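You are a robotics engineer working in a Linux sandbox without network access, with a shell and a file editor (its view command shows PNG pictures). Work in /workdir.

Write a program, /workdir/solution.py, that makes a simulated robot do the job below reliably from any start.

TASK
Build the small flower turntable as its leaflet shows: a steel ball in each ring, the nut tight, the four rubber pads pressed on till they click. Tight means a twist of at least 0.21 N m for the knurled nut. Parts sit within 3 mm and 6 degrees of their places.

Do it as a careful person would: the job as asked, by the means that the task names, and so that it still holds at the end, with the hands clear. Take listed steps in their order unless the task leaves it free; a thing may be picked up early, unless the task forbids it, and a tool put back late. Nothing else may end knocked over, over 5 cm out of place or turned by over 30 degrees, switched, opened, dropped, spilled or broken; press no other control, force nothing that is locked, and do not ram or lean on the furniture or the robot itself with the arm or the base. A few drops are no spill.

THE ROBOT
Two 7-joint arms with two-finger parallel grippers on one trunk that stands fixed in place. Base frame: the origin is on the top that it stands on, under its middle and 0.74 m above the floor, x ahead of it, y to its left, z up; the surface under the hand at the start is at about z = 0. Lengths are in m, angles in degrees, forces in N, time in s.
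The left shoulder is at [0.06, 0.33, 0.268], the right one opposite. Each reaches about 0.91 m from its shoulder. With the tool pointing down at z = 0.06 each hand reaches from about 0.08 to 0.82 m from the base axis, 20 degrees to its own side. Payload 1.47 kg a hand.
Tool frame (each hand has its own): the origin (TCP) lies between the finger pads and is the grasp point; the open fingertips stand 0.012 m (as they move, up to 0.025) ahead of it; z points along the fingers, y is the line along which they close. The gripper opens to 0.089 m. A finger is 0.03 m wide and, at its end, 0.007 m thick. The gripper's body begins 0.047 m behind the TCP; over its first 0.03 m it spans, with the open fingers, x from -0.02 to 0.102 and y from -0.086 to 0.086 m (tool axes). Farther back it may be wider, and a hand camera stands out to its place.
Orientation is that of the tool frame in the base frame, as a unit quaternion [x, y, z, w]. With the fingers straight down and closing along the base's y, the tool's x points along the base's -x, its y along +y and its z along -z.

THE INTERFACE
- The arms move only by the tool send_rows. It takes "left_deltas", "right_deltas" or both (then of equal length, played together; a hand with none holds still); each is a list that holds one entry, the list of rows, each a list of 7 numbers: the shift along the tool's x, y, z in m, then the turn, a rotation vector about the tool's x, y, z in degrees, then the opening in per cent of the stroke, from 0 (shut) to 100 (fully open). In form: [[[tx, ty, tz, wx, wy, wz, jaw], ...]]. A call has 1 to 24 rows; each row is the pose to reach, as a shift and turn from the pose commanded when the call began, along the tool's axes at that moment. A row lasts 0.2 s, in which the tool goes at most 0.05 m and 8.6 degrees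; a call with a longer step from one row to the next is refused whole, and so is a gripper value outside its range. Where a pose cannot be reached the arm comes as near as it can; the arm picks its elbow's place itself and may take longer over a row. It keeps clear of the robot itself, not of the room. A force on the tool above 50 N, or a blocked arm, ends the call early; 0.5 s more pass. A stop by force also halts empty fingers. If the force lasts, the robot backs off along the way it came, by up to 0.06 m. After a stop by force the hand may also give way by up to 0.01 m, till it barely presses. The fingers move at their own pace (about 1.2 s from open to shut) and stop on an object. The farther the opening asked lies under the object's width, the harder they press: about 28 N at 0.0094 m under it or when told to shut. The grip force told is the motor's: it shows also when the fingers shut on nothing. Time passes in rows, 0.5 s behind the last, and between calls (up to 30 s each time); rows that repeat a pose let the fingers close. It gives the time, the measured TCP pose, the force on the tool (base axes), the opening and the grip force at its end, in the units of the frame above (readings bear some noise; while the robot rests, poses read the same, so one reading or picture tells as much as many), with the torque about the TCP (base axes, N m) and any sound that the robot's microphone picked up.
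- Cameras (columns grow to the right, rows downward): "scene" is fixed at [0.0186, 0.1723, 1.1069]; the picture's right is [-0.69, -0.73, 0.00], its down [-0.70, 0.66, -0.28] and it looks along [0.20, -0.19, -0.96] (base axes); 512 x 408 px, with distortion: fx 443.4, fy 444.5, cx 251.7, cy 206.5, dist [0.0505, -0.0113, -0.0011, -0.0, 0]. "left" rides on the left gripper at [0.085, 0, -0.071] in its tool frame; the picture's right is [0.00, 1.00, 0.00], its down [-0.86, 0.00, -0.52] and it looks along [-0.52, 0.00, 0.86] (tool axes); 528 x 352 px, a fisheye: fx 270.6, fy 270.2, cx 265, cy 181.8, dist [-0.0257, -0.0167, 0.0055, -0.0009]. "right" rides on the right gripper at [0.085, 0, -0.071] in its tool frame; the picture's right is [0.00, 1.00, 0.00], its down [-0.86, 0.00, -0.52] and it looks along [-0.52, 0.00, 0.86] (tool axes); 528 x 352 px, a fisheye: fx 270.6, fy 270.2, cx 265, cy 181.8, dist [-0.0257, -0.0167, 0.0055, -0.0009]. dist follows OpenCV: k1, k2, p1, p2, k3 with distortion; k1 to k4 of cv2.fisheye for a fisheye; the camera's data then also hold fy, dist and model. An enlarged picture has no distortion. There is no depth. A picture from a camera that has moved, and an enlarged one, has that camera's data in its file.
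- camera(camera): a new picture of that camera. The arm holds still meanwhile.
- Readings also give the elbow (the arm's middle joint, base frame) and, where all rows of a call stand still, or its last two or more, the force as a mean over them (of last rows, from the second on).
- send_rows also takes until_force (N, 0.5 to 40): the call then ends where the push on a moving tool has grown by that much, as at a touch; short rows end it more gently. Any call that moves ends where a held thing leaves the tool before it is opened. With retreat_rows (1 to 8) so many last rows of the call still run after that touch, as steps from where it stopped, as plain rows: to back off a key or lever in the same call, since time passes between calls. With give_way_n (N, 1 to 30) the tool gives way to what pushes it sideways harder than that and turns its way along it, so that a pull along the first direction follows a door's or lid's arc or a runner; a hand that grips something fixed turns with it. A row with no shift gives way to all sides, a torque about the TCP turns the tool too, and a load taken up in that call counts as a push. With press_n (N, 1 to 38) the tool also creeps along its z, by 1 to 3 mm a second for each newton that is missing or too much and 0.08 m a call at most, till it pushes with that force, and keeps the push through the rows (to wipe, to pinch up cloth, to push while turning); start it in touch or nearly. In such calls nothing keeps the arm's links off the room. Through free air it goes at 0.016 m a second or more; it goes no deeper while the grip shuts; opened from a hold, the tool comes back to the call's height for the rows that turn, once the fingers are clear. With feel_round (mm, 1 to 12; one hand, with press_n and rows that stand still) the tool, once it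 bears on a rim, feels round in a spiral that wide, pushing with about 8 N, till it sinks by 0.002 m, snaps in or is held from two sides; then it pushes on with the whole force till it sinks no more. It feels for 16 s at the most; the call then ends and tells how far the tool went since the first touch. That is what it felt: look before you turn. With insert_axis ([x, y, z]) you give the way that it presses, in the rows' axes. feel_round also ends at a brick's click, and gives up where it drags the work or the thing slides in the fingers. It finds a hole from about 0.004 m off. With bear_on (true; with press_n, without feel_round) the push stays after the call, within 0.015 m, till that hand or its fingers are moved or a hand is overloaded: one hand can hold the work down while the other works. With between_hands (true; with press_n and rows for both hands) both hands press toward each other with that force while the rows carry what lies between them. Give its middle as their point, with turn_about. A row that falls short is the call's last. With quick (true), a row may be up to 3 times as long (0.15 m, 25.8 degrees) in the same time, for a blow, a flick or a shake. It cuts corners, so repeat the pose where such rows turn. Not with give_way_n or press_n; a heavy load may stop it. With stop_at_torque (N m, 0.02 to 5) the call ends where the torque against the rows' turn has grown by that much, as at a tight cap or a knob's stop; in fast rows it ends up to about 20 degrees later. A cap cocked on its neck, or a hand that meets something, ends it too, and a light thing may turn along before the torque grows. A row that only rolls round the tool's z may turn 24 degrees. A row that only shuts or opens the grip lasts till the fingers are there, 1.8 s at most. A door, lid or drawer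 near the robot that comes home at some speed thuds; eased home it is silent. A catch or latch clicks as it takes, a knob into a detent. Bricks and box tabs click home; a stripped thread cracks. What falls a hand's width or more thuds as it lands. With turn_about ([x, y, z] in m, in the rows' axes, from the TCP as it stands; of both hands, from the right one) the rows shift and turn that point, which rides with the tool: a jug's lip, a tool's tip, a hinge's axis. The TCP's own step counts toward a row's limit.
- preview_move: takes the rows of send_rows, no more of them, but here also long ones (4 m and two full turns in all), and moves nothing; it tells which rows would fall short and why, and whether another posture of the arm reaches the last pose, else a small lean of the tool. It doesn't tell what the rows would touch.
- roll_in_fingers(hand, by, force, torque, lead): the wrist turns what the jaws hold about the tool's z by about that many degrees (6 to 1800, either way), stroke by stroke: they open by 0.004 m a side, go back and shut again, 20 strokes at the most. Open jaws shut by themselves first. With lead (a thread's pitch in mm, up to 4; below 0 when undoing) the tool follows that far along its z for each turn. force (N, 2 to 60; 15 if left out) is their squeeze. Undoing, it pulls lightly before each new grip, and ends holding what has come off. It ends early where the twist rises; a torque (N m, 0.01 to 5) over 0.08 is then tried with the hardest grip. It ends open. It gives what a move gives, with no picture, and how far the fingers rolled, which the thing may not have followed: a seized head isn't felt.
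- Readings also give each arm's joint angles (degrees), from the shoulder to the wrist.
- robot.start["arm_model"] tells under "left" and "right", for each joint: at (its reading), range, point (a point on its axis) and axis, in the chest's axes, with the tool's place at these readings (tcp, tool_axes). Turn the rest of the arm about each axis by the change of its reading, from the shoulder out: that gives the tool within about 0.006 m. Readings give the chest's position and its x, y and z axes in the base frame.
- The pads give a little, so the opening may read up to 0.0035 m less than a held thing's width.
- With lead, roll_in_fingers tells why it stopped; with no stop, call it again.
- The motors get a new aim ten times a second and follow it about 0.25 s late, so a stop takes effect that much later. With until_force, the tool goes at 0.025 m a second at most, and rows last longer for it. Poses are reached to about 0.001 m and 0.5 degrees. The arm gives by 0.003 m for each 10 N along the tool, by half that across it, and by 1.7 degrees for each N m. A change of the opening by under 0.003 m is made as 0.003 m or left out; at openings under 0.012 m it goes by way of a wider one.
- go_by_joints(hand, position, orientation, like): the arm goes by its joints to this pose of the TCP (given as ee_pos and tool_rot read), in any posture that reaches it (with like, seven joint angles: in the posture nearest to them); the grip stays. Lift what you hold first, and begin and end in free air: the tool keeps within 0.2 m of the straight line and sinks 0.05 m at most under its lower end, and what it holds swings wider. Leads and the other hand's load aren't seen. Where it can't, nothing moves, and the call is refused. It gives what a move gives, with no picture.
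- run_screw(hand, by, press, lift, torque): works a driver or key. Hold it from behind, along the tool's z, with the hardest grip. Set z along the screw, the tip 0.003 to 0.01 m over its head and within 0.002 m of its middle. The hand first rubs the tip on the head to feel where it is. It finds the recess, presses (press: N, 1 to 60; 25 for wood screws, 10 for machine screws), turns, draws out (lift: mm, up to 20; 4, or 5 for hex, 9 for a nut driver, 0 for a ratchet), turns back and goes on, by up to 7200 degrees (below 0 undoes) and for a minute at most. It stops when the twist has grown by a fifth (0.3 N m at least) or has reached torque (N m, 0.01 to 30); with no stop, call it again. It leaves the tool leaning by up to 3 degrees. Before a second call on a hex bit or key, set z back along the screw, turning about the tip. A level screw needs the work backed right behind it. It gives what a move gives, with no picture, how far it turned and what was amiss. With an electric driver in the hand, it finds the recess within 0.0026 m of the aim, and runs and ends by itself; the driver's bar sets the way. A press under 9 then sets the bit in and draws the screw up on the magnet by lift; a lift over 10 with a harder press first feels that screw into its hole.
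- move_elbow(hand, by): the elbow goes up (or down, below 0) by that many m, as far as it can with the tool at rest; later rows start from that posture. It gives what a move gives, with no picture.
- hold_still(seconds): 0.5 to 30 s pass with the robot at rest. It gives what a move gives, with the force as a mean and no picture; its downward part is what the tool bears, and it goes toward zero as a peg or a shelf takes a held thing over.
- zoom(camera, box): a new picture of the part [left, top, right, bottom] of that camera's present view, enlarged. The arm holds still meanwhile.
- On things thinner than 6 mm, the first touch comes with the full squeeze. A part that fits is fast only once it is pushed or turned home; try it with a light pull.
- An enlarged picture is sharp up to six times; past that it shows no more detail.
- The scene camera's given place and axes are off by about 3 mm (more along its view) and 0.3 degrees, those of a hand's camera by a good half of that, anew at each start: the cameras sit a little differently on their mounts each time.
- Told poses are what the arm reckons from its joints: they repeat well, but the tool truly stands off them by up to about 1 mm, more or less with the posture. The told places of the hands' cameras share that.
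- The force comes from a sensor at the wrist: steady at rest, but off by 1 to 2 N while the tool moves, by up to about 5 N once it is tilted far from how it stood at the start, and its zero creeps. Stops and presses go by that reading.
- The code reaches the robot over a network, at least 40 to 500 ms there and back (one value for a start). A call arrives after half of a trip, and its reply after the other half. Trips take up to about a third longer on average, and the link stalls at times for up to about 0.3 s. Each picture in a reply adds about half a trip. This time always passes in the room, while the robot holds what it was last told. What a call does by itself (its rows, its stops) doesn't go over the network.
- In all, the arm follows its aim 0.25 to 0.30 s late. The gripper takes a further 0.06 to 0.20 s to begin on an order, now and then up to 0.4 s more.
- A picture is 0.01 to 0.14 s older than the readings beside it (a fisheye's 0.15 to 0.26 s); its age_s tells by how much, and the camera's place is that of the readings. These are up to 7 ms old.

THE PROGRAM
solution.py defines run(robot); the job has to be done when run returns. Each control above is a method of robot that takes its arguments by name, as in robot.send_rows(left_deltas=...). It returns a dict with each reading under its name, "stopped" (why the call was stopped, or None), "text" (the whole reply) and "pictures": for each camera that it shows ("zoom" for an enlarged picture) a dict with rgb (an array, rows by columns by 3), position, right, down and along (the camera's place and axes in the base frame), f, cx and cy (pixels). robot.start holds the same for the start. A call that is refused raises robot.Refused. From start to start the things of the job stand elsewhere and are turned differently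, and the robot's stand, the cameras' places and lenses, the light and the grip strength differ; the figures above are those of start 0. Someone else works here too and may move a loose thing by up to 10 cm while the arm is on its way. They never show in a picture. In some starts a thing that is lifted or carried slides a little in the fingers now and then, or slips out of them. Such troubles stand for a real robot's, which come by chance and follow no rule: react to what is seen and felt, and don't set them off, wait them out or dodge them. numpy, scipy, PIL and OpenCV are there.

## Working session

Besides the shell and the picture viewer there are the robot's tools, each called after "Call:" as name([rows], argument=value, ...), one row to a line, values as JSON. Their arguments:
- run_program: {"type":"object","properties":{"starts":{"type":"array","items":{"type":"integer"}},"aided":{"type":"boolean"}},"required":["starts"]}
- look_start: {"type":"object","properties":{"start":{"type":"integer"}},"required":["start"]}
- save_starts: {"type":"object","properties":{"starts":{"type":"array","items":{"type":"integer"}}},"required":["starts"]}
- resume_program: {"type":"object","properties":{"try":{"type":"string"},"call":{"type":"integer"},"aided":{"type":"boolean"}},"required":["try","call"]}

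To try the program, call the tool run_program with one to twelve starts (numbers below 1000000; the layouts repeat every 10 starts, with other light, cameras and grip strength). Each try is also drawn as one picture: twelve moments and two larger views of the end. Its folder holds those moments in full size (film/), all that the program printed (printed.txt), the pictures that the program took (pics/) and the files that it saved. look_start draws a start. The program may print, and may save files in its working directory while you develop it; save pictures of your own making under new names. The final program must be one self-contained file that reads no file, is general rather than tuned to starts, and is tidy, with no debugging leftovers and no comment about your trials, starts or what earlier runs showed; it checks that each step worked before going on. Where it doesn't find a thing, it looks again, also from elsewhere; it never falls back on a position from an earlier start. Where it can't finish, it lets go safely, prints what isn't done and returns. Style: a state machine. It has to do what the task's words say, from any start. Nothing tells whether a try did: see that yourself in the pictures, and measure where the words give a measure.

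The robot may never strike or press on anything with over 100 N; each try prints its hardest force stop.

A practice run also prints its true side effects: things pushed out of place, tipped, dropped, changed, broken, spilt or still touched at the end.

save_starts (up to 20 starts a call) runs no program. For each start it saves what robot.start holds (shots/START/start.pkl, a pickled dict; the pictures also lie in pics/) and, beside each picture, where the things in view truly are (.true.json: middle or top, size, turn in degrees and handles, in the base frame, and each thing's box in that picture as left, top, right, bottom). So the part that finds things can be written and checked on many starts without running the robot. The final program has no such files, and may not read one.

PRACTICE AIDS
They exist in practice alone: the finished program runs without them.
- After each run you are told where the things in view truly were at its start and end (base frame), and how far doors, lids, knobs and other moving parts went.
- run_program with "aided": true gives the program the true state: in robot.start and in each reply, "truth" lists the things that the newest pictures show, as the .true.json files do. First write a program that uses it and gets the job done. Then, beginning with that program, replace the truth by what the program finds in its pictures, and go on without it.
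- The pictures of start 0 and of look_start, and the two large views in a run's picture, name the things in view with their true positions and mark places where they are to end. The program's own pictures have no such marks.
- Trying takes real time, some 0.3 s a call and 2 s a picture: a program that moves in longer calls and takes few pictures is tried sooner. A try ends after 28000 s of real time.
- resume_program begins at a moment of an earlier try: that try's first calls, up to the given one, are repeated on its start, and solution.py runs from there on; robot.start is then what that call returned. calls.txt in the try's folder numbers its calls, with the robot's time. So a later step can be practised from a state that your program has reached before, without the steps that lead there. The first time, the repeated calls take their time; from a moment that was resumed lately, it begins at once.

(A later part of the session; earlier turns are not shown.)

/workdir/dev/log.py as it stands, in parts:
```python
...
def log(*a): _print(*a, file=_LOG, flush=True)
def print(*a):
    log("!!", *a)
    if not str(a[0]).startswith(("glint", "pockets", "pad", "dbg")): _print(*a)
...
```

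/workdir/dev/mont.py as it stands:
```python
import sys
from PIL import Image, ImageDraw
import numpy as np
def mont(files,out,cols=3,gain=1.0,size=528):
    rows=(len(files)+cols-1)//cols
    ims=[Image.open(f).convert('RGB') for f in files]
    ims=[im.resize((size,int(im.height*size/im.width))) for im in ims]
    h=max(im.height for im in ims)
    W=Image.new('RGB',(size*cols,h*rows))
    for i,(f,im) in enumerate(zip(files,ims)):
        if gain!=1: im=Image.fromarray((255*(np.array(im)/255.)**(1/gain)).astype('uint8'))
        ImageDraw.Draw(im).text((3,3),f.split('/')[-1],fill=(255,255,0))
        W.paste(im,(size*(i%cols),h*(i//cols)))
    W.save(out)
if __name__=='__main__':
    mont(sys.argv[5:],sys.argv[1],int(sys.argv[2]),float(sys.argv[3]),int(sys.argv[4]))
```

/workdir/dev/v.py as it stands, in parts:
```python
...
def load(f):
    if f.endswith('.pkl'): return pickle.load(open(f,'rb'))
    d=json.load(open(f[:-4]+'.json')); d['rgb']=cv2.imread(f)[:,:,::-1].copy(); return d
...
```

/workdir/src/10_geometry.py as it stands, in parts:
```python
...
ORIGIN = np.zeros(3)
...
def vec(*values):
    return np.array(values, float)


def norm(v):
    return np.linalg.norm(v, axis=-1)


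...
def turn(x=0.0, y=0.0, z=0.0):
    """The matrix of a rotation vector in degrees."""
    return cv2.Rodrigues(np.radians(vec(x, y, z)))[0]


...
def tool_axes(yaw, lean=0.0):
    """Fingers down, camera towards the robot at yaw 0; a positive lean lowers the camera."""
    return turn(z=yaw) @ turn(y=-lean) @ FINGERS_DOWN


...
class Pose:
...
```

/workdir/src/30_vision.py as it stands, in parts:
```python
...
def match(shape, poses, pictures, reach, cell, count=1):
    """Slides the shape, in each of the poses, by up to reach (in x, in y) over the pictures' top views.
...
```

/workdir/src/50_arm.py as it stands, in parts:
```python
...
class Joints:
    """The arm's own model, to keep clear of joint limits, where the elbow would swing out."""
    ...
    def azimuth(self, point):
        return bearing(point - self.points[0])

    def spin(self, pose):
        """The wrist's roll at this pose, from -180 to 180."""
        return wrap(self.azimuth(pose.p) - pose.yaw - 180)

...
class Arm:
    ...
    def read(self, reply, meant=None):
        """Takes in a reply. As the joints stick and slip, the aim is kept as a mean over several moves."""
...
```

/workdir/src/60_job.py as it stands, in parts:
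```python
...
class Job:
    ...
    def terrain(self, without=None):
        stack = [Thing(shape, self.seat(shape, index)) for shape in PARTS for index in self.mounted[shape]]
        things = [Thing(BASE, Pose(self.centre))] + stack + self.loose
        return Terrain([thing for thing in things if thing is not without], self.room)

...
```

View /workdir/runs/019_start20/film.png

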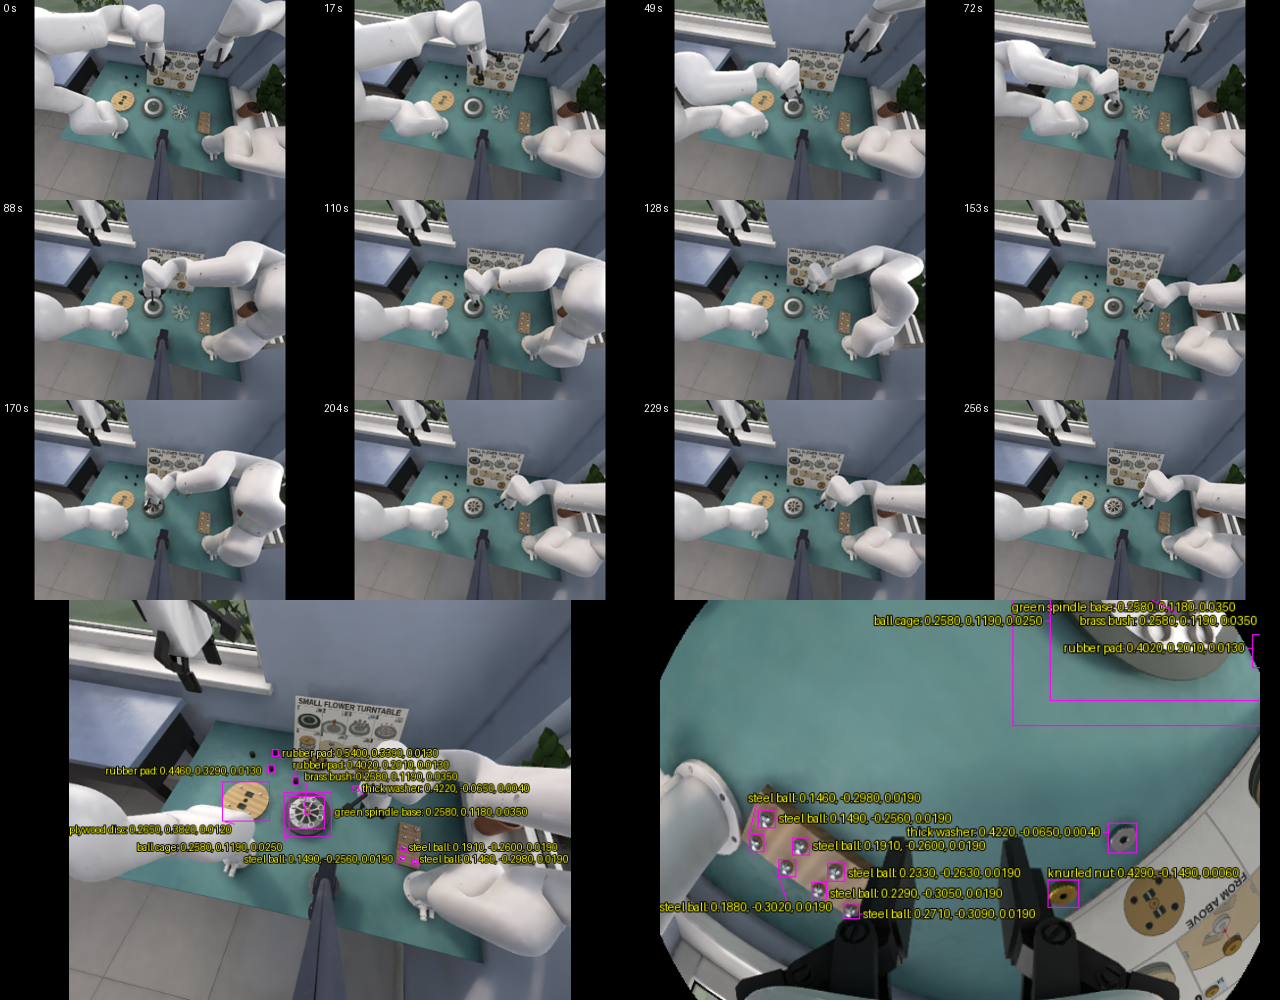

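```bash
cd /workdir; R=runs/019_start20; sed -n 1,16p $R/log.txt | cut -c1-200; n=$(grep -n "blocked" $R/log.txt | sed -n 5p | cut -d: -f1); grep -n "blocked" $R/log.txt | cut -c1-20 | head -8; grep -n "== approach ball" $R/log.txt | head -3
```

```text
== survey bush t=0.0
     0.9 r send_ n=1  p=[ 426.1 -180.2  347. ] gap=88.8 F=[0.0, 0.1, 0.0] q3,4,7=[-47.2, 113.2, -139.8]  
     2.0 r send_ n=2  p=[ 426.  -180.1  419.8] gap=88.8 F=[0.5, 0.2, -0.1] q3,4,7=[-46.2, 98.9, -142.5]  
     2.9 l send_ n=1  p=[372.8 119.8 320.6] gap=88.8 F=[-0.1, 0.0, 0.1] q3,4,7=[-16.6, 121.5, -140.4]  
     4.2 l send_ n=3  p=[372.7 120.1 419.7] gap=88.8 F=[0.1, 0.5, -0.7] q3,4,7=[-15.7, 102.6, -141.4]  
     6.6 r go_by n=0  p=[ 417.8 -217.3  446.4] gap=88.8 F=[0.6, -0.2, 0.1] q3,4,7=[-38.0, 97.1, -131.3] stopped (right hand): the arm was blocked; the commanded pose is now the measured one 
     8.5 l go_by n=0  p=[299.5 329.8 520.2] gap=88.8 F=[-0.4, 0.0, -0.3] q3,4,7=[-0.1, 95.1, -89.7]  
    10.0 r go_by n=0  p=[ 398.5 -178.7  434.1] gap=88.8 F=[0.3, 0.3, 0.1] q3,4,7=[-30.4, 102.5, -115.4] stopped (right hand): the arm was blocked (forearm on something outside); the commanded po 
    11.4 r go_by n=0  p=[ 395.2 -177.   432. ] gap=88.8 F=[0.6, 0.4, 0.1] q3,4,7=[-30.0, 102.8, -114.2] stopped (right hand): the arm was blocked (forearm on something outside); the commanded po 
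    12.8 r go_by n=0  p=[ 394.5 -177.1  430.5] gap=88.8 F=[0.6, 0.2, 0.2] q3,4,7=[-29.7, 103.1, -114.0] stopped (right hand): the arm was blocked (forearm on something outside); the commanded po 
    15.1 r go_by n=0  p=[ 401.9 -171.3  431.9] gap=88.8 F=[0.1, 0.2, 0.1] q3,4,7=[-30.1, 100.9, -113.7] stopped (right hand): the arm was blocked (forearm on something outside); the commanded po 
    16.9 l go_by n=0  p=[320.4  68.3 352.6] gap=88.8 F=[0.4, 0.9, -0.1] q3,4,7=[0.5, 125.0, -52.5]  
    18.8 l go_by n=0  p=[320.3 242.1 354.8] gap=88.8 F=[0.1, 1.0, -0.6] q3,4,7=[-0.8, 132.1, -79.7]  
    20.7 l go_by n=0  p=[319.4 394.9 357.8] gap=88.8 F=[-0.2, 0.3, 0.0] q3,4,7=[-0.6, 128.8, -110.6]  
    22.7 l go_by n=0  p=[299.5 330.  520.2] gap=88.8 F=[-0.1, 0.2, -0.4] q3,4,7=[-0.3, 95.4, -90.0]  
     cage [ 258. -105.    0.] 8
6:     6.6 r go_by n
8:    10.0 r go_by n
9:    11.4 r go_by n
10:    12.8 r go_by 
11:    15.1 r go_by 
123:   184.5 r send_
124:!! APPROACH: the
127:   187.8 r send_
122:== approach ball t=180.1
141:== approach ball t=190.8
160:== approach ball t=199.5
```

```bash
cd /workdir; R=runs/019_start20; sed -n 26,135p $R/log.txt | grep -v "fit#\|glint" | cut -c1-170 | awk 'NR<8 || NR>60'; ls $R/film; python3 - <<'E'
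import pickle
for s in (0,10):
    d=pickle.load(open(f'/workdir/shots/{s}/start.pkl','rb'))
    print(s,d['right_joint angles'],d['right_elbow'],d['left_joint angles'],d['left_elbow'])
print(d['arm_model']['right'])
E
```

```text
== calibrate bush t=22.7
    49.0 l send_ n=15  p=[257.1 115.  169.1] gap=88.8 F=[-0.2, 0.3, -0.3] q3,4,7=[25.1, 155.4, -101.4]  
    50.2 l hold_ n=0  p=[257.3 115.1 169.4] gap=88.8 F=[-0.2, 0.4, -0.3] q3,4,7=[25.0, 155.5, -101.5]  
    52.1 l send_ n=4  p=[256.4 117.1 103.6] gap=39.7 F=[0.0, -0.1, 0.2] q3,4,7=[29.5, 161.9, -102.1]  
    56.8 l send_ n=20 {'until_force': 3.0} p=[257.1 116.8  44.4] gap=39.7 F=[0.0, 0.5, 0.7] q3,4,7=[33.3, 164.8, -99.2] stopped in row 20 (left hand): the force on the to
    58.8 l send_ n=6  p=[256.3 116.8 114.5] gap=39.7 F=[-0.4, -0.2, 0.1] q3,4,7=[27.8, 161.3, -101.8]  
    60.5 l send_ n=1  p=[256.3 116.8 114.3] gap=88.8 F=[-0.2, 0.1, -0.4] q3,4,7=[27.9, 161.3, -101.7]  
   160.0 r send_ n=1  p=[ 257.7 -103.3   30.3] gap=33.9 F=[0.5, 0.6, 0.7] q3,4,7=[-6.2, 163.6, -95.1]  
   161.2 r send_ n=2  p=[ 257.4 -103.9   46.2] gap=33.9 F=[0.0, 0.3, -0.3] q3,4,7=[-6.0, 163.5, -94.6]  
== mount cage t=161.2
   164.5 r send_ n=13  p=[255.7 117.3 105.9] gap=33.9 F=[0.0, 0.4, -0.4] q3,4,7=[4.0, 122.3, -97.5]  
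   165.4 r send_ n=1  p=[256.7 118.2 107.8] gap=33.9 F=[0.1, 0.6, -0.2] q3,4,7=[4.0, 122.3, -97.0]  
   166.3 r send_ n=1  p=[256.3 117.5 107.7] gap=33.9 F=[0.2, 0.3, -0.5] q3,4,7=[4.1, 122.9, -97.9]  
   169.7 r send_ n=13 {'until_force': 3.0} p=[256.3 117.4  82.5] gap=33.9 F=[-0.1, 0.6, -0.4] q3,4,7=[4.3, 124.0, -97.6]  
   171.0 r send_ n=1  p=[257.4 117.7  82.7] gap=33.9 F=[0.4, 0.2, 0.1] q3,4,7=[4.3, 123.0, -97.4]  
   175.6 r send_ n=18 {'until_force': 4.0} p=[257.3 118.7  49.9] gap=33.9 F=[0.5, 0.8, 0.6] q3,4,7=[1.9, 124.0, -98.1] stopped in row 18 (right hand): the force on the to
   176.7 r send_ n=1  p=[257.2 118.6  49.8] gap=41.9 F=[0.6, 0.5, 0.1] q3,4,7=[1.9, 124.0, -98.0]  
   178.3 r send_ n=4  p=[257.3 117.8  89.9] gap=41.9 F=[0.5, 0.6, -0.2] q3,4,7=[2.5, 123.1, -98.1]  
== inspect cage t=178.3
   180.1 r send_ n=5  p=[256.5 117.4 160.9] gap=41.9 F=[0.5, 0.4, -0.2] q3,4,7=[3.5, 118.8, -98.3]  
== approach ball t=180.1
   184.5 r send_ n=16  p=[ 267.5 -118.1  104.6] gap=28.0 F=[0.1, 0.6, -0.3] q3,4,7=[-6.6, 161.0, -86.1] stopped in row 11 (right hand): the arm was blocked (forearm on so
!! APPROACH: the right arm didn't get through: stopped in row 11 (right hand): the arm was blocked (forearm on something outside); the commanded pose is now the measured 
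== recover ball t=184.5
   185.6 r send_ n=1  p=[ 267.6 -118.4  104.4] gap=36.0 F=[-0.2, 0.6, -0.2] q3,4,7=[-6.6, 161.1, -86.1]  
   187.8 r send_ n=3  p=[ 266.5 -107.9  125.2] gap=36.0 F=[0.1, 0.6, -0.1] q3,4,7=[-5.2, 157.4, -85.3] stopped in row 3 (right hand): the arm was blocked (forearm on some
== calibrate ball t=187.8
== inspect ball t=187.8
   190.8 r send_ n=10  p=[256.6 117.8 160.1] gap=36.0 F=[0.3, 0.4, 0.7] q3,4,7=[5.1, 119.0, -82.8]  
00_0s.png
01_17s.png
02_49s.png
03_72s.png
04_88s.png
05_110s.png
06_128s.png
07_153s.png
08_170s.png
09_204s.png
10_229s.png
11_256s.png
0 [34.3, -18.5, -12.5, 129.7, -4.3, 68.4, -156.0] [0.0299, -0.3639, 0.5619] [57.0, -23.5, -19.5, 119.8, -7.7, 82.7, -139.9] [0.0359, 0.4002, 0.5561]
10 [83.3, -26.6, -48.4, 115.4, -19.7, 83.4, -139.4] [0.0871, -0.434, 0.5461] [57.9, -22.7, -20.6, 125.4, -8.0, 76.1, -139.3] [0.0401, 0.3972, 0.5569]
{'at': [83.34, -26.57, -48.42, 115.38, -19.75, 83.36, -139.44], 'range': [[-175.0, 175.0], [-116.0, 118.0], [-175.0, 175.0], [-3.0, 181.0], [-175.0, 175.0], [-95.0, 178.0], [-175.0, 175.0]], 'point': [[0.06, -0.33, 0.0], [0.06, -0.33, 0.0], [0.0448, -0.4602, 0.2621], [0.0874, -0.4338, 0.2777], [0.3696, -0.2274, 0.3107], [0.3696, -0.2274, 0.3107], [0.4275, -0.1781, 0.2137]], 'axis': [[0.0, 0.0, 1.0], [-0.9933, 0.116, 0.0], [-0.0519, -0.4443, 0.8944], [-0.5816, 0.7415, 0.3346], [0.7557, 0.6447, -0.1152], [-0.6492, 0.7607, -0.0011], [0.0011, -0.0005, -1.0]], 'slides': [False, False, False, False, False, False, False], 'tcp': [0.4277, -0.1782, 0.0639], 'tool_axes': [[-1.0, 0.0014, -0.0011], [0.0015, 1.0, -0.0005], [0.0011, -0.0005, -1.0]]}
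```

```bash
cd /workdir; R=runs/019_start20; python3 dev/mont.py /tmp/m.png 2 1.2 700 $(ls $R/film/* | sed -n '2p;12p') $R/pics/000_scene.png
```

```text
(no output)
```

View /tmp/m.png

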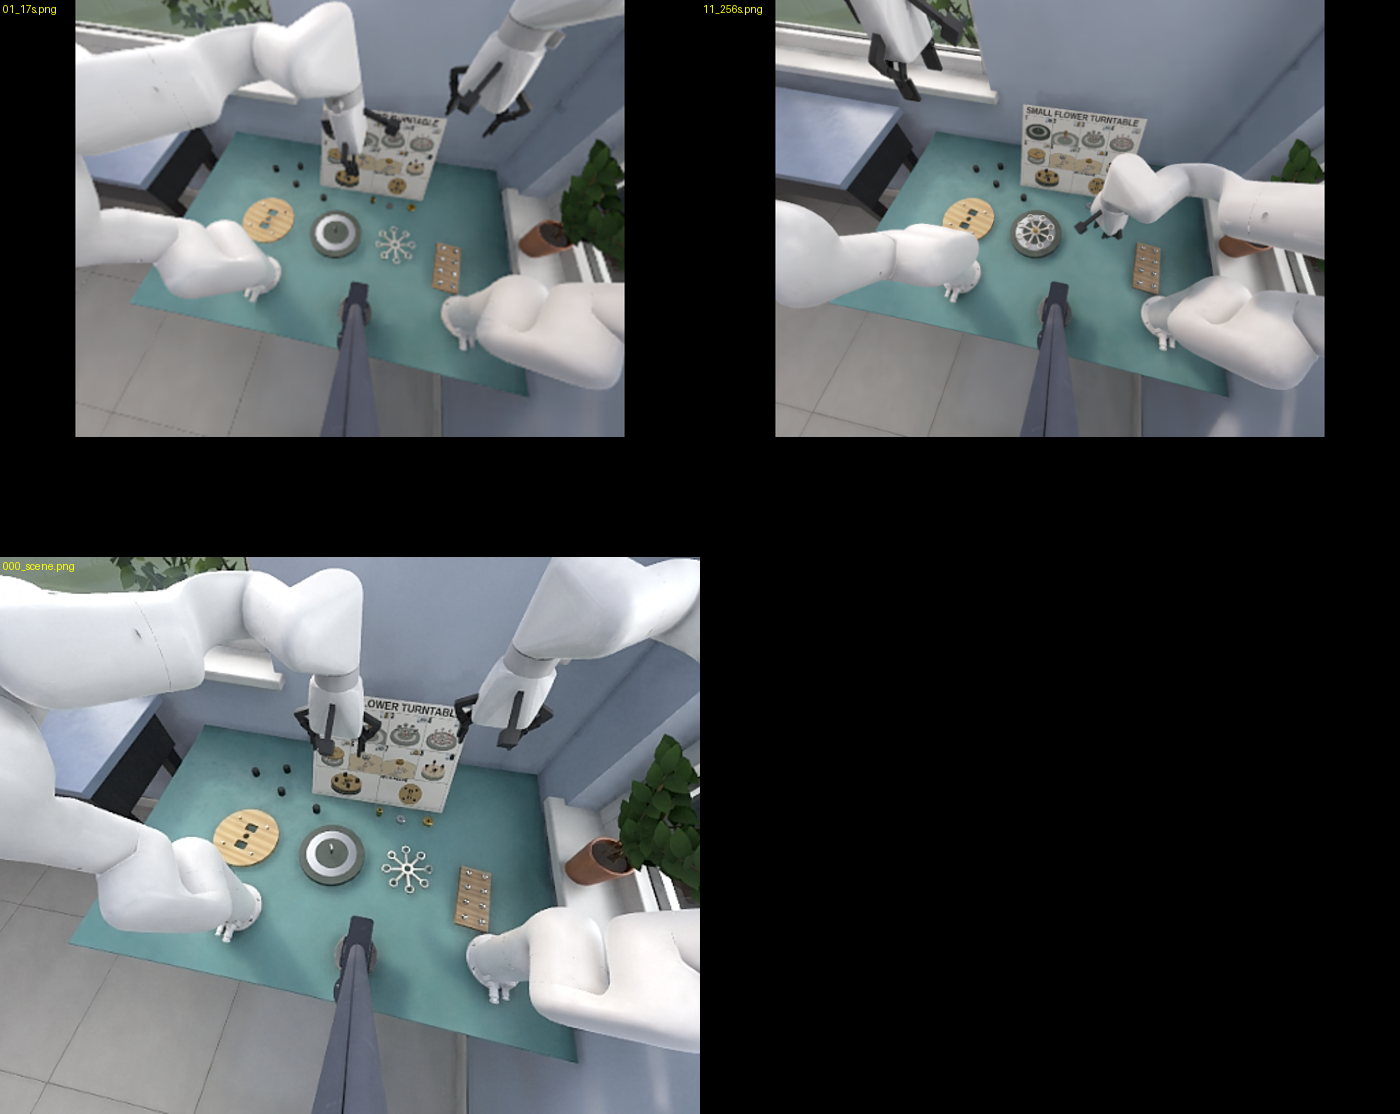

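```bash
cd /workdir; cat > /tmp/b.py <<'E'
exec(open('/workdir/dev/v.py').read())
import re
st=pickle.load(open('/workdir/shots/0/start.pkl','rb'))
J=Joints(st,'right')
def chain(q):
    moved, points, axes = Pose(ORIGIN), [], []
    for point, axis, angle in zip(J.points, J.axes, q - J.rest):
        points.append(moved @ point); axes.append(moved.R @ axis)
        R = turn(*axis * angle); moved = moved @ Pose(point - R @ point, R)
    return moved@J.tool, vec(*points), vec(*axes)
def guess(p,q3,q4,q7):
    def res(x):
        q=vec(x[0],x[1],q3,q4,x[2],x[3],q7); t,_,_=chain(q)
        return np.r_[(t.p-p)*10,t.R[:2,2]*0.3]
    r=least_squares(res,vec(40,-20,0,60)); x=r.x
    return vec(x[0],x[1],q3,q4,x[2],x[3],q7),r.cost
for l in open('/workdir/runs/019_start20/log.txt'):
    m=re.match(r'\s*([\d.]+) r .*p=\[([^\]]*)\].*q3,4,7=\[([^\]]*)\](.*)',l)
    if not m: continue
    p=vec(*map(float,m[2].split()))/1000; a=[float(v) for v in m[3].split(',')]
    q,c=guess(p,*a); t,P,A=chain(q)
    if 'blocked' in m[4] or P[3][1]<-0.405: print(m[1],q.round(0),'elbow',P[3].round(3),'ax',A[3].round(2),'B' if 'blocked' in m[4] else '', round(c,5))
print(st['right_elbow'],chain(vec(*st['right_joint angles']))[1])
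E
python3 /tmp/b.py | cut -c1-170 | head -60; python3 - <<'E'
import cv2
im=cv2.imread('/workdir/runs/019_start20/terrain.png',0)[::-1,::-1]
import numpy as np
YS=np.arange(-0.8,0.8,0.002); row=im[250]; print(YS[row>250][(YS[row>250]<0)].max())
E
```

```text
0.9 [  83.  -26.  -47.  113.  -19.   86. -140.] elbow [ 0.086 -0.433  0.546] ax [-0.59  0.74  0.33]  0.0
2.0 [  83.  -22.  -46.   99.  -16.   96. -142.] elbow [ 0.089 -0.411  0.553] ax [-0.61  0.75  0.27]  0.0
6.6 [  70.  -23.  -38.   97.  -14.  100. -131.] elbow [ 0.065 -0.411  0.555] ax [-0.54  0.8   0.24] B 1e-05
10.0 [  66.  -24.  -30.  102.  -12.   96. -115.] elbow [ 0.054 -0.41   0.555] ax [-0.6   0.77  0.2 ] B 8e-05
11.4 [  66.  -24.  -30.  103.  -12.   96. -114.] elbow [ 0.053 -0.41   0.555] ax [-0.61  0.77  0.2 ] B 5e-05
12.8 [  66.  -24.  -30.  103.  -12.   96. -114.] elbow [ 0.053 -0.409  0.555] ax [-0.6   0.77  0.2 ] B 4e-05
15.1 [  65.  -21.  -30.  101.  -11.   96. -114.] elbow [ 0.058 -0.397  0.558] ax [-0.59  0.79  0.18] B 2e-05
184.5 [ 52. -22.  -7. 161.  -4.  41. -86.] elbow [ 0.026 -0.382  0.559] ax [-0.71  0.7   0.04] B 0.0
187.8 [ 52. -23.  -5. 157.  -3.  47. -85.] elbow [ 0.023 -0.385  0.558] ax [-0.73  0.68  0.04] B 2e-05
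194.3 [ 50. -25.  -7. 163.  -4.  42. -82.] elbow [ 0.016 -0.392  0.556] ax [-0.7   0.72  0.05] B 0.0
196.5 [ 50. -25.  -6. 162.  -4.  44. -81.] elbow [ 0.014 -0.393  0.556] ax [-0.7   0.71  0.04] B 2e-05
203.8 [ 51. -22.  -6. 161.  -3.  42. -81.] elbow [ 0.024 -0.382  0.559] ax [-0.71  0.7   0.04] B 0.0
206.4 [ 51. -26.  -5. 159.  -3.  48. -81.] elbow [ 0.013 -0.394  0.555] ax [-0.72  0.69  0.04] B 2e-05
208.4 [ 51. -23.  -4. 157.  -2.  49. -80.] elbow [ 0.02  -0.385  0.558] ax [-0.74  0.67  0.03] B 6e-05
215.6 [ 50. -23.  -4. 161.  -3.  42. -81.] elbow [ 0.021 -0.382  0.559] ax [-0.71  0.7   0.03] B 0.0
219.2 [ 50. -23.  -3. 158.  -2.  47. -80.] elbow [ 0.019 -0.384  0.558] ax [-0.74  0.68  0.02] B 3e-05
225.5 [ 48. -25.  -4. 163.  -3.  43. -82.] elbow [ 0.011 -0.391  0.555] ax [-0.69  0.72  0.03] B 0.0
228.5 [ 48. -23.  -3. 161.  -2.  43. -80.] elbow [ 0.016 -0.383  0.558] ax [-0.72  0.7   0.02] B 1e-05
230.7 [ 49. -24.  -1. 158.  -1.  48. -80.] elbow [ 0.014 -0.385  0.557] ax [-0.74  0.67  0.01] B 5e-05
240.1 [ 48. -23.  -3. 162.  -2.  42. -82.] elbow [ 0.016 -0.382  0.558] ax [-0.71  0.7   0.02] B 0.0
243.4 [ 48. -24.  -1. 159.  -1.  47. -81.] elbow [ 0.013 -0.385  0.557] ax [-0.74  0.68  0.01] B 2e-05
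250.7 [ 47. -24.  -2. 162.  -1.  42. -82.] elbow [ 0.015 -0.382  0.558] ax [-0.71  0.71  0.02] B 0.0
254.1 [ 48. -24.  -1. 159.  -1.  46. -81.] elbow [ 0.012 -0.385  0.557] ax [-0.73  0.68  0.01] B 1e-05
256.2 [ 48. -25.   1. 156.   0.  51. -80.] elbow [ 0.009 -0.387  0.556] ax [-0.75  0.66 -0.  ] B 4e-05
[0.0299, -0.3639, 0.5619] [[ 0.0601 -0.33    0.2681]
 [ 0.0601 -0.33    0.2681]
 [-0.0167 -0.3824  0.546 ]
 [ 0.0299 -0.3644  0.5623]
 [ 0.3492 -0.2286  0.5083]
 [ 0.3492 -0.2286  0.5083]
 [ 0.4187 -0.1977  0.4114]]
-0.44799999999999973
```

```bash
cd /workdir; cat > /tmp/b.py <<'E'
exec(open('/workdir/dev/v.py').read())
def chain(J,q):
    moved, points, axes = Pose(ORIGIN), [], []
    for point, axis, angle in zip(J.points, J.axes, q - J.rest):
        points.append(moved @ point); axes.append(moved.R @ axis)
        R = turn(*axis * angle); moved = moved @ Pose(point - R @ point, R)
    return moved@J.tool, vec(*points), vec(*axes)
def outreach(J,q):
    _,P,A=chain(J,q); s=-J.sense
    return max(s*P[2][1]+0.05, s*P[3][1]+0.095*abs(A[3][1])+0.045*np.sqrt(1-A[3][1]**2))
for s in range(20):
    st=pickle.load(open(f'/workdir/shots/{s}/start.pkl','rb')); o=''
    for side in ('right','left'):
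        J=Joints(st,side); q=vec(*st[side+'_joint angles']); o+=f"{side[0]} {q[:4].round(0)} {vec(*st[side+'_ee_pos']).round(2)} out {outreach(J,q):.3f} | "
    print(s,o)
J=Joints(st,'right')
def solve(pose,c):
    az=J.azimuth(pose.p); q=vec(az/2+c/2,0,az/2-c/2,125,0,55,J.spin(pose))
    for _ in range(60):
        tool,P,A=chain(J,q)
        e=np.r_[pose.p-tool.p,0.3*cv2.Rodrigues(pose.R@tool.R.T)[0].ravel()]
        if norm(e)<3e-4: return q
        Jc=np.c_[np.cross(A,tool.p-P),0.3*A].T; Jc[:,0]=Jc[:,2]=(Jc[:,0]+Jc[:,2])/2
        st_=Jc.T@np.linalg.solve(Jc@Jc.T+1e-4*np.eye(6),e); q=q+np.degrees(st_*min(1,0.3/abs(st_).max()))
for p in [(.3,-.33,.52),(.32,-.07,.35),(.32,-.39,.36),(.258,.118,.16),(.26,-.04,.16),(.26,-.1,.1),(.26,-.1,.03),(.27,-.27,.1),(.2,-.1,.33),(.44,-.43,.04),(.5,-.29,.03),(.32,-.45,.04),(.55,.1,.03),(.15,-.1,.1)]:
    o=''
    for c in (0,-20,-40,-60):
        q=solve(Pose(vec(*p),tool_axes(180)),c); o+=f"{outreach(J,q):.3f} J5={q[4]:.0f} dJ7={q[6]-J.spin(Pose(vec(*p),tool_axes(180))):.0f} | "
    print(p,q[:4].round(0),o)
E
python3 /tmp/b.py | cut -c1-190
```

```text
0 r [ 34. -18. -12. 130.] [ 0.42 -0.2   0.26] out 0.469 | l [ 57. -24. -20. 120.] [0.37 0.13 0.34] out 0.501 | 
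1 r [-54. -36.  39. 128.] [ 0.41 -0.35  0.3 ] out 0.304 | l [ 3. 21. 35. 83.] [0.55 0.04 0.3 ] out 0.394 | 
2 r [-61. -33.  36. 129.] [ 0.4  -0.42  0.3 ] out 0.311 | l [30.  9. 10. 96.] [ 0.46 -0.    0.29] out 0.375 | 
3 r [-58. -14.  41. 111.] [ 0.48 -0.41  0.33] out 0.389 | l [ 6. 10. 28. 99.] [0.51 0.06 0.27] out 0.400 | 
4 r [-61. -33.  -4. 116.] [ 0.17 -0.6   0.41] out 0.313 | l [32. 16. 13. 98.] [ 0.46 -0.04  0.22] out 0.352 | 
5 r [-59. -30.  40. 126.] [ 0.42 -0.39  0.3 ] out 0.320 | l [ 43.   2.   5. 101.] [ 0.39 -0.03  0.31] out 0.381 | 
6 r [-66. -24.  35. 124.] [ 0.41 -0.48  0.3 ] out 0.347 | l [33. 18. 14. 95.] [ 0.46 -0.06  0.22] out 0.343 | Traceback (most recent call last):
  File "/tmp/b.py", line 12, in <module>
    st=pickle.load(open(f'/workdir/shots/{s}/start.pkl','rb')); o=''
                   ~~~~^^^^^^^^^^^^^^^^^^^^^^^^^^^^^^^^^^^^^^
FileNotFoundError: [Errno 2] No such file or directory: '/workdir/shots/7/start.pkl'
```

```bash
cd /workdir; sed -i 's/^for s in range(20):/for s in [*range(8,20)]:/' /tmp/b.py; python3 /tmp/b.py | cut -c1-190
```

```text
8 r [ 57. -11. -28. 119.] [ 0.44 -0.13  0.28] out 0.455 | l [ 57. -15. -30. 126.] [0.43 0.16 0.26] out 0.476 | 
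9 r [ 42. -31. -23. 132.] [ 0.39 -0.25  0.3 ] out 0.522 | l [ 40. -13. -14. 120.] [0.44 0.16 0.29] out 0.455 | 
10 r [ 83. -27. -48. 115.] [ 0.43 -0.18  0.33] out 0.535 | l [ 58. -23. -21. 125.] [0.37 0.13 0.3 ] out 0.499 | 
11 r [-55. -35.  38. 129.] [ 0.4  -0.36  0.3 ] out 0.305 | l [ 4. 10. 25. 99.] [0.52 0.09 0.27] out 0.406 | 
12 r [-54. -39.  26. 131.] [ 0.35 -0.42  0.33] out 0.300 | l [43.  2.  4. 98.] [ 0.39 -0.03  0.33] out 0.381 | 
13 r [ 40. -32. -22. 132.] [ 0.38 -0.26  0.3 ] out 0.524 | l [ 32.  -9.   8. 117.] [0.39 0.05 0.28] out 0.422 | 
14 r [-57. -32.  -7. 113.] [ 0.17 -0.6   0.43] out 0.324 | l [ 43.   2.   4. 101.] [ 0.39 -0.03  0.31] out 0.380 | 
15 r [-71. -23.  45. 126.] [ 0.43 -0.46  0.27] out 0.346 | l [ 24.   5.  14. 103.] [0.46 0.03 0.28] out 0.391 | 
16 r [-73. -20.  49. 126.] [ 0.45 -0.46  0.25] out 0.360 | l [25. 12. 18. 96.] [ 0.46 -0.02  0.27] out 0.369 | 
17 r [-18.  -3.   4. 118.] [ 0.5  -0.44  0.24] out 0.441 | l [31. 11. 12. 95.] [ 0.46 -0.02  0.28] out 0.367 | 
18 r [ 54. -20. -17. 124.] [ 0.37 -0.12  0.3 ] out 0.485 | l [ 59. -18. -37. 124.] [0.44 0.21 0.27] out 0.497 | 
19 r [ 80. -32. -45. 117.] [ 0.41 -0.21  0.34] out 0.558 | l [ 45. -17.  -8. 120.] [0.38 0.1  0.31] out 0.462 | 
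(0.3, -0.33, 0.52) [-41. -35.  19.  95.] 0.425 J5=0 dJ7=0 | 0.399 J5=4 dJ7=-6 | 0.370 J5=8 dJ7=-12 | 0.337 J5=12 dJ7=-19 | 
(0.32, -0.07, 0.35) [-16. -34.  44. 117.] 0.439 J5=8 dJ7=-8 | 0.420 J5=12 dJ7=-11 | 0.397 J5=17 dJ7=-16 | 0.363 J5=23 dJ7=-22 | 
(0.32, -0.39, 0.36) [-42. -44.  18. 129.] 0.422 J5=-3 dJ7=4 | 0.386 J5=2 dJ7=-2 | 0.350 J5=7 dJ7=-9 | 0.311 J5=12 dJ7=-15 | 
(0.258, 0.118, 0.16) [  5.  18.  65. 118.] 0.352 J5=-7 dJ7=5 | 0.357 J5=-10 dJ7=7 | 0.363 J5=-14 dJ7=10 | 0.372 J5=-20 dJ7=15 | 
(0.26, -0.04, 0.16) [ -4. -32.  56. 145.] 0.426 J5=11 dJ7=-9 | 0.413 J5=16 dJ7=-13 | 0.396 J5=23 dJ7=-18 | 0.371 J5=31 dJ7=-25 | 
(0.26, -0.1, 0.1) [ -4. -32.  56. 158.] 0.432 J5=14 dJ7=-10 | 0.417 J5=20 dJ7=-15 | 0.397 J5=28 dJ7=-21 | 0.371 J5=37 dJ7=-28 | 
(0.26, -0.1, 0.03) [ -3.  -8.  57. 162.] 0.396 J5=6 dJ7=-4 | 0.392 J5=9 dJ7=-6 | 0.386 J5=13 dJ7=-9 | 0.379 J5=17 dJ7=-12 | 
(0.27, -0.27, 0.1) [-18. -53.  42. 173.] 0.452 J5=8 dJ7=-6 | 0.417 J5=19 dJ7=-13 | 0.380 J5=29 dJ7=-21 | 0.335 J5=39 dJ7=-28 | 
(0.2, -0.1, 0.33) [-21. -69.  39. 131.] 0.481 J5=16 dJ7=-20 | 0.441 J5=23 dJ7=-28 | 0.386 J5=30 dJ7=-38 | 0.309 J5=38 dJ7=-50 | 
(0.44, -0.43, 0.04) [-38.   8.  22. 145.] 0.451 J5=2 dJ7=-1 | 0.457 J5=-1 dJ7=0 | 0.464 J5=-3 dJ7=2 | 0.471 J5=-6 dJ7=4 | 
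(0.5, -0.29, 0.03) [-28.  19.  32. 134.] 0.420 J5=-1 dJ7=1 | 0.435 J5=-7 dJ7=5 | 0.451 J5=-13 dJ7=9 | 0.471 J5=-19 dJ7=14 | 
(0.32, -0.45, 0.04) [-41. -11.  19. 166.] 0.445 J5=-6 dJ7=4 | 0.436 J5=-1 dJ7=1 | 0.427 J5=4 dJ7=-2 | 0.417 J5=8 dJ7=-6 | 
(0.55, 0.1, 0.03) [ 4. 70. 64. 74.] 0.303 J5=-23 dJ7=12 | 0.320 J5=-35 dJ7=18 | 0.336 J5=-48 dJ7=23 | 0.360 J5=-63 dJ7=28 | 
(0.15, -0.1, 0.1) [  6. -73.  66. 165.] 0.495 J5=31 dJ7=-23 | 0.478 J5=41 dJ7=-30 | 0.453 J5=51 dJ7=-38 | 0.411 J5=63 dJ7=-48 | 
```

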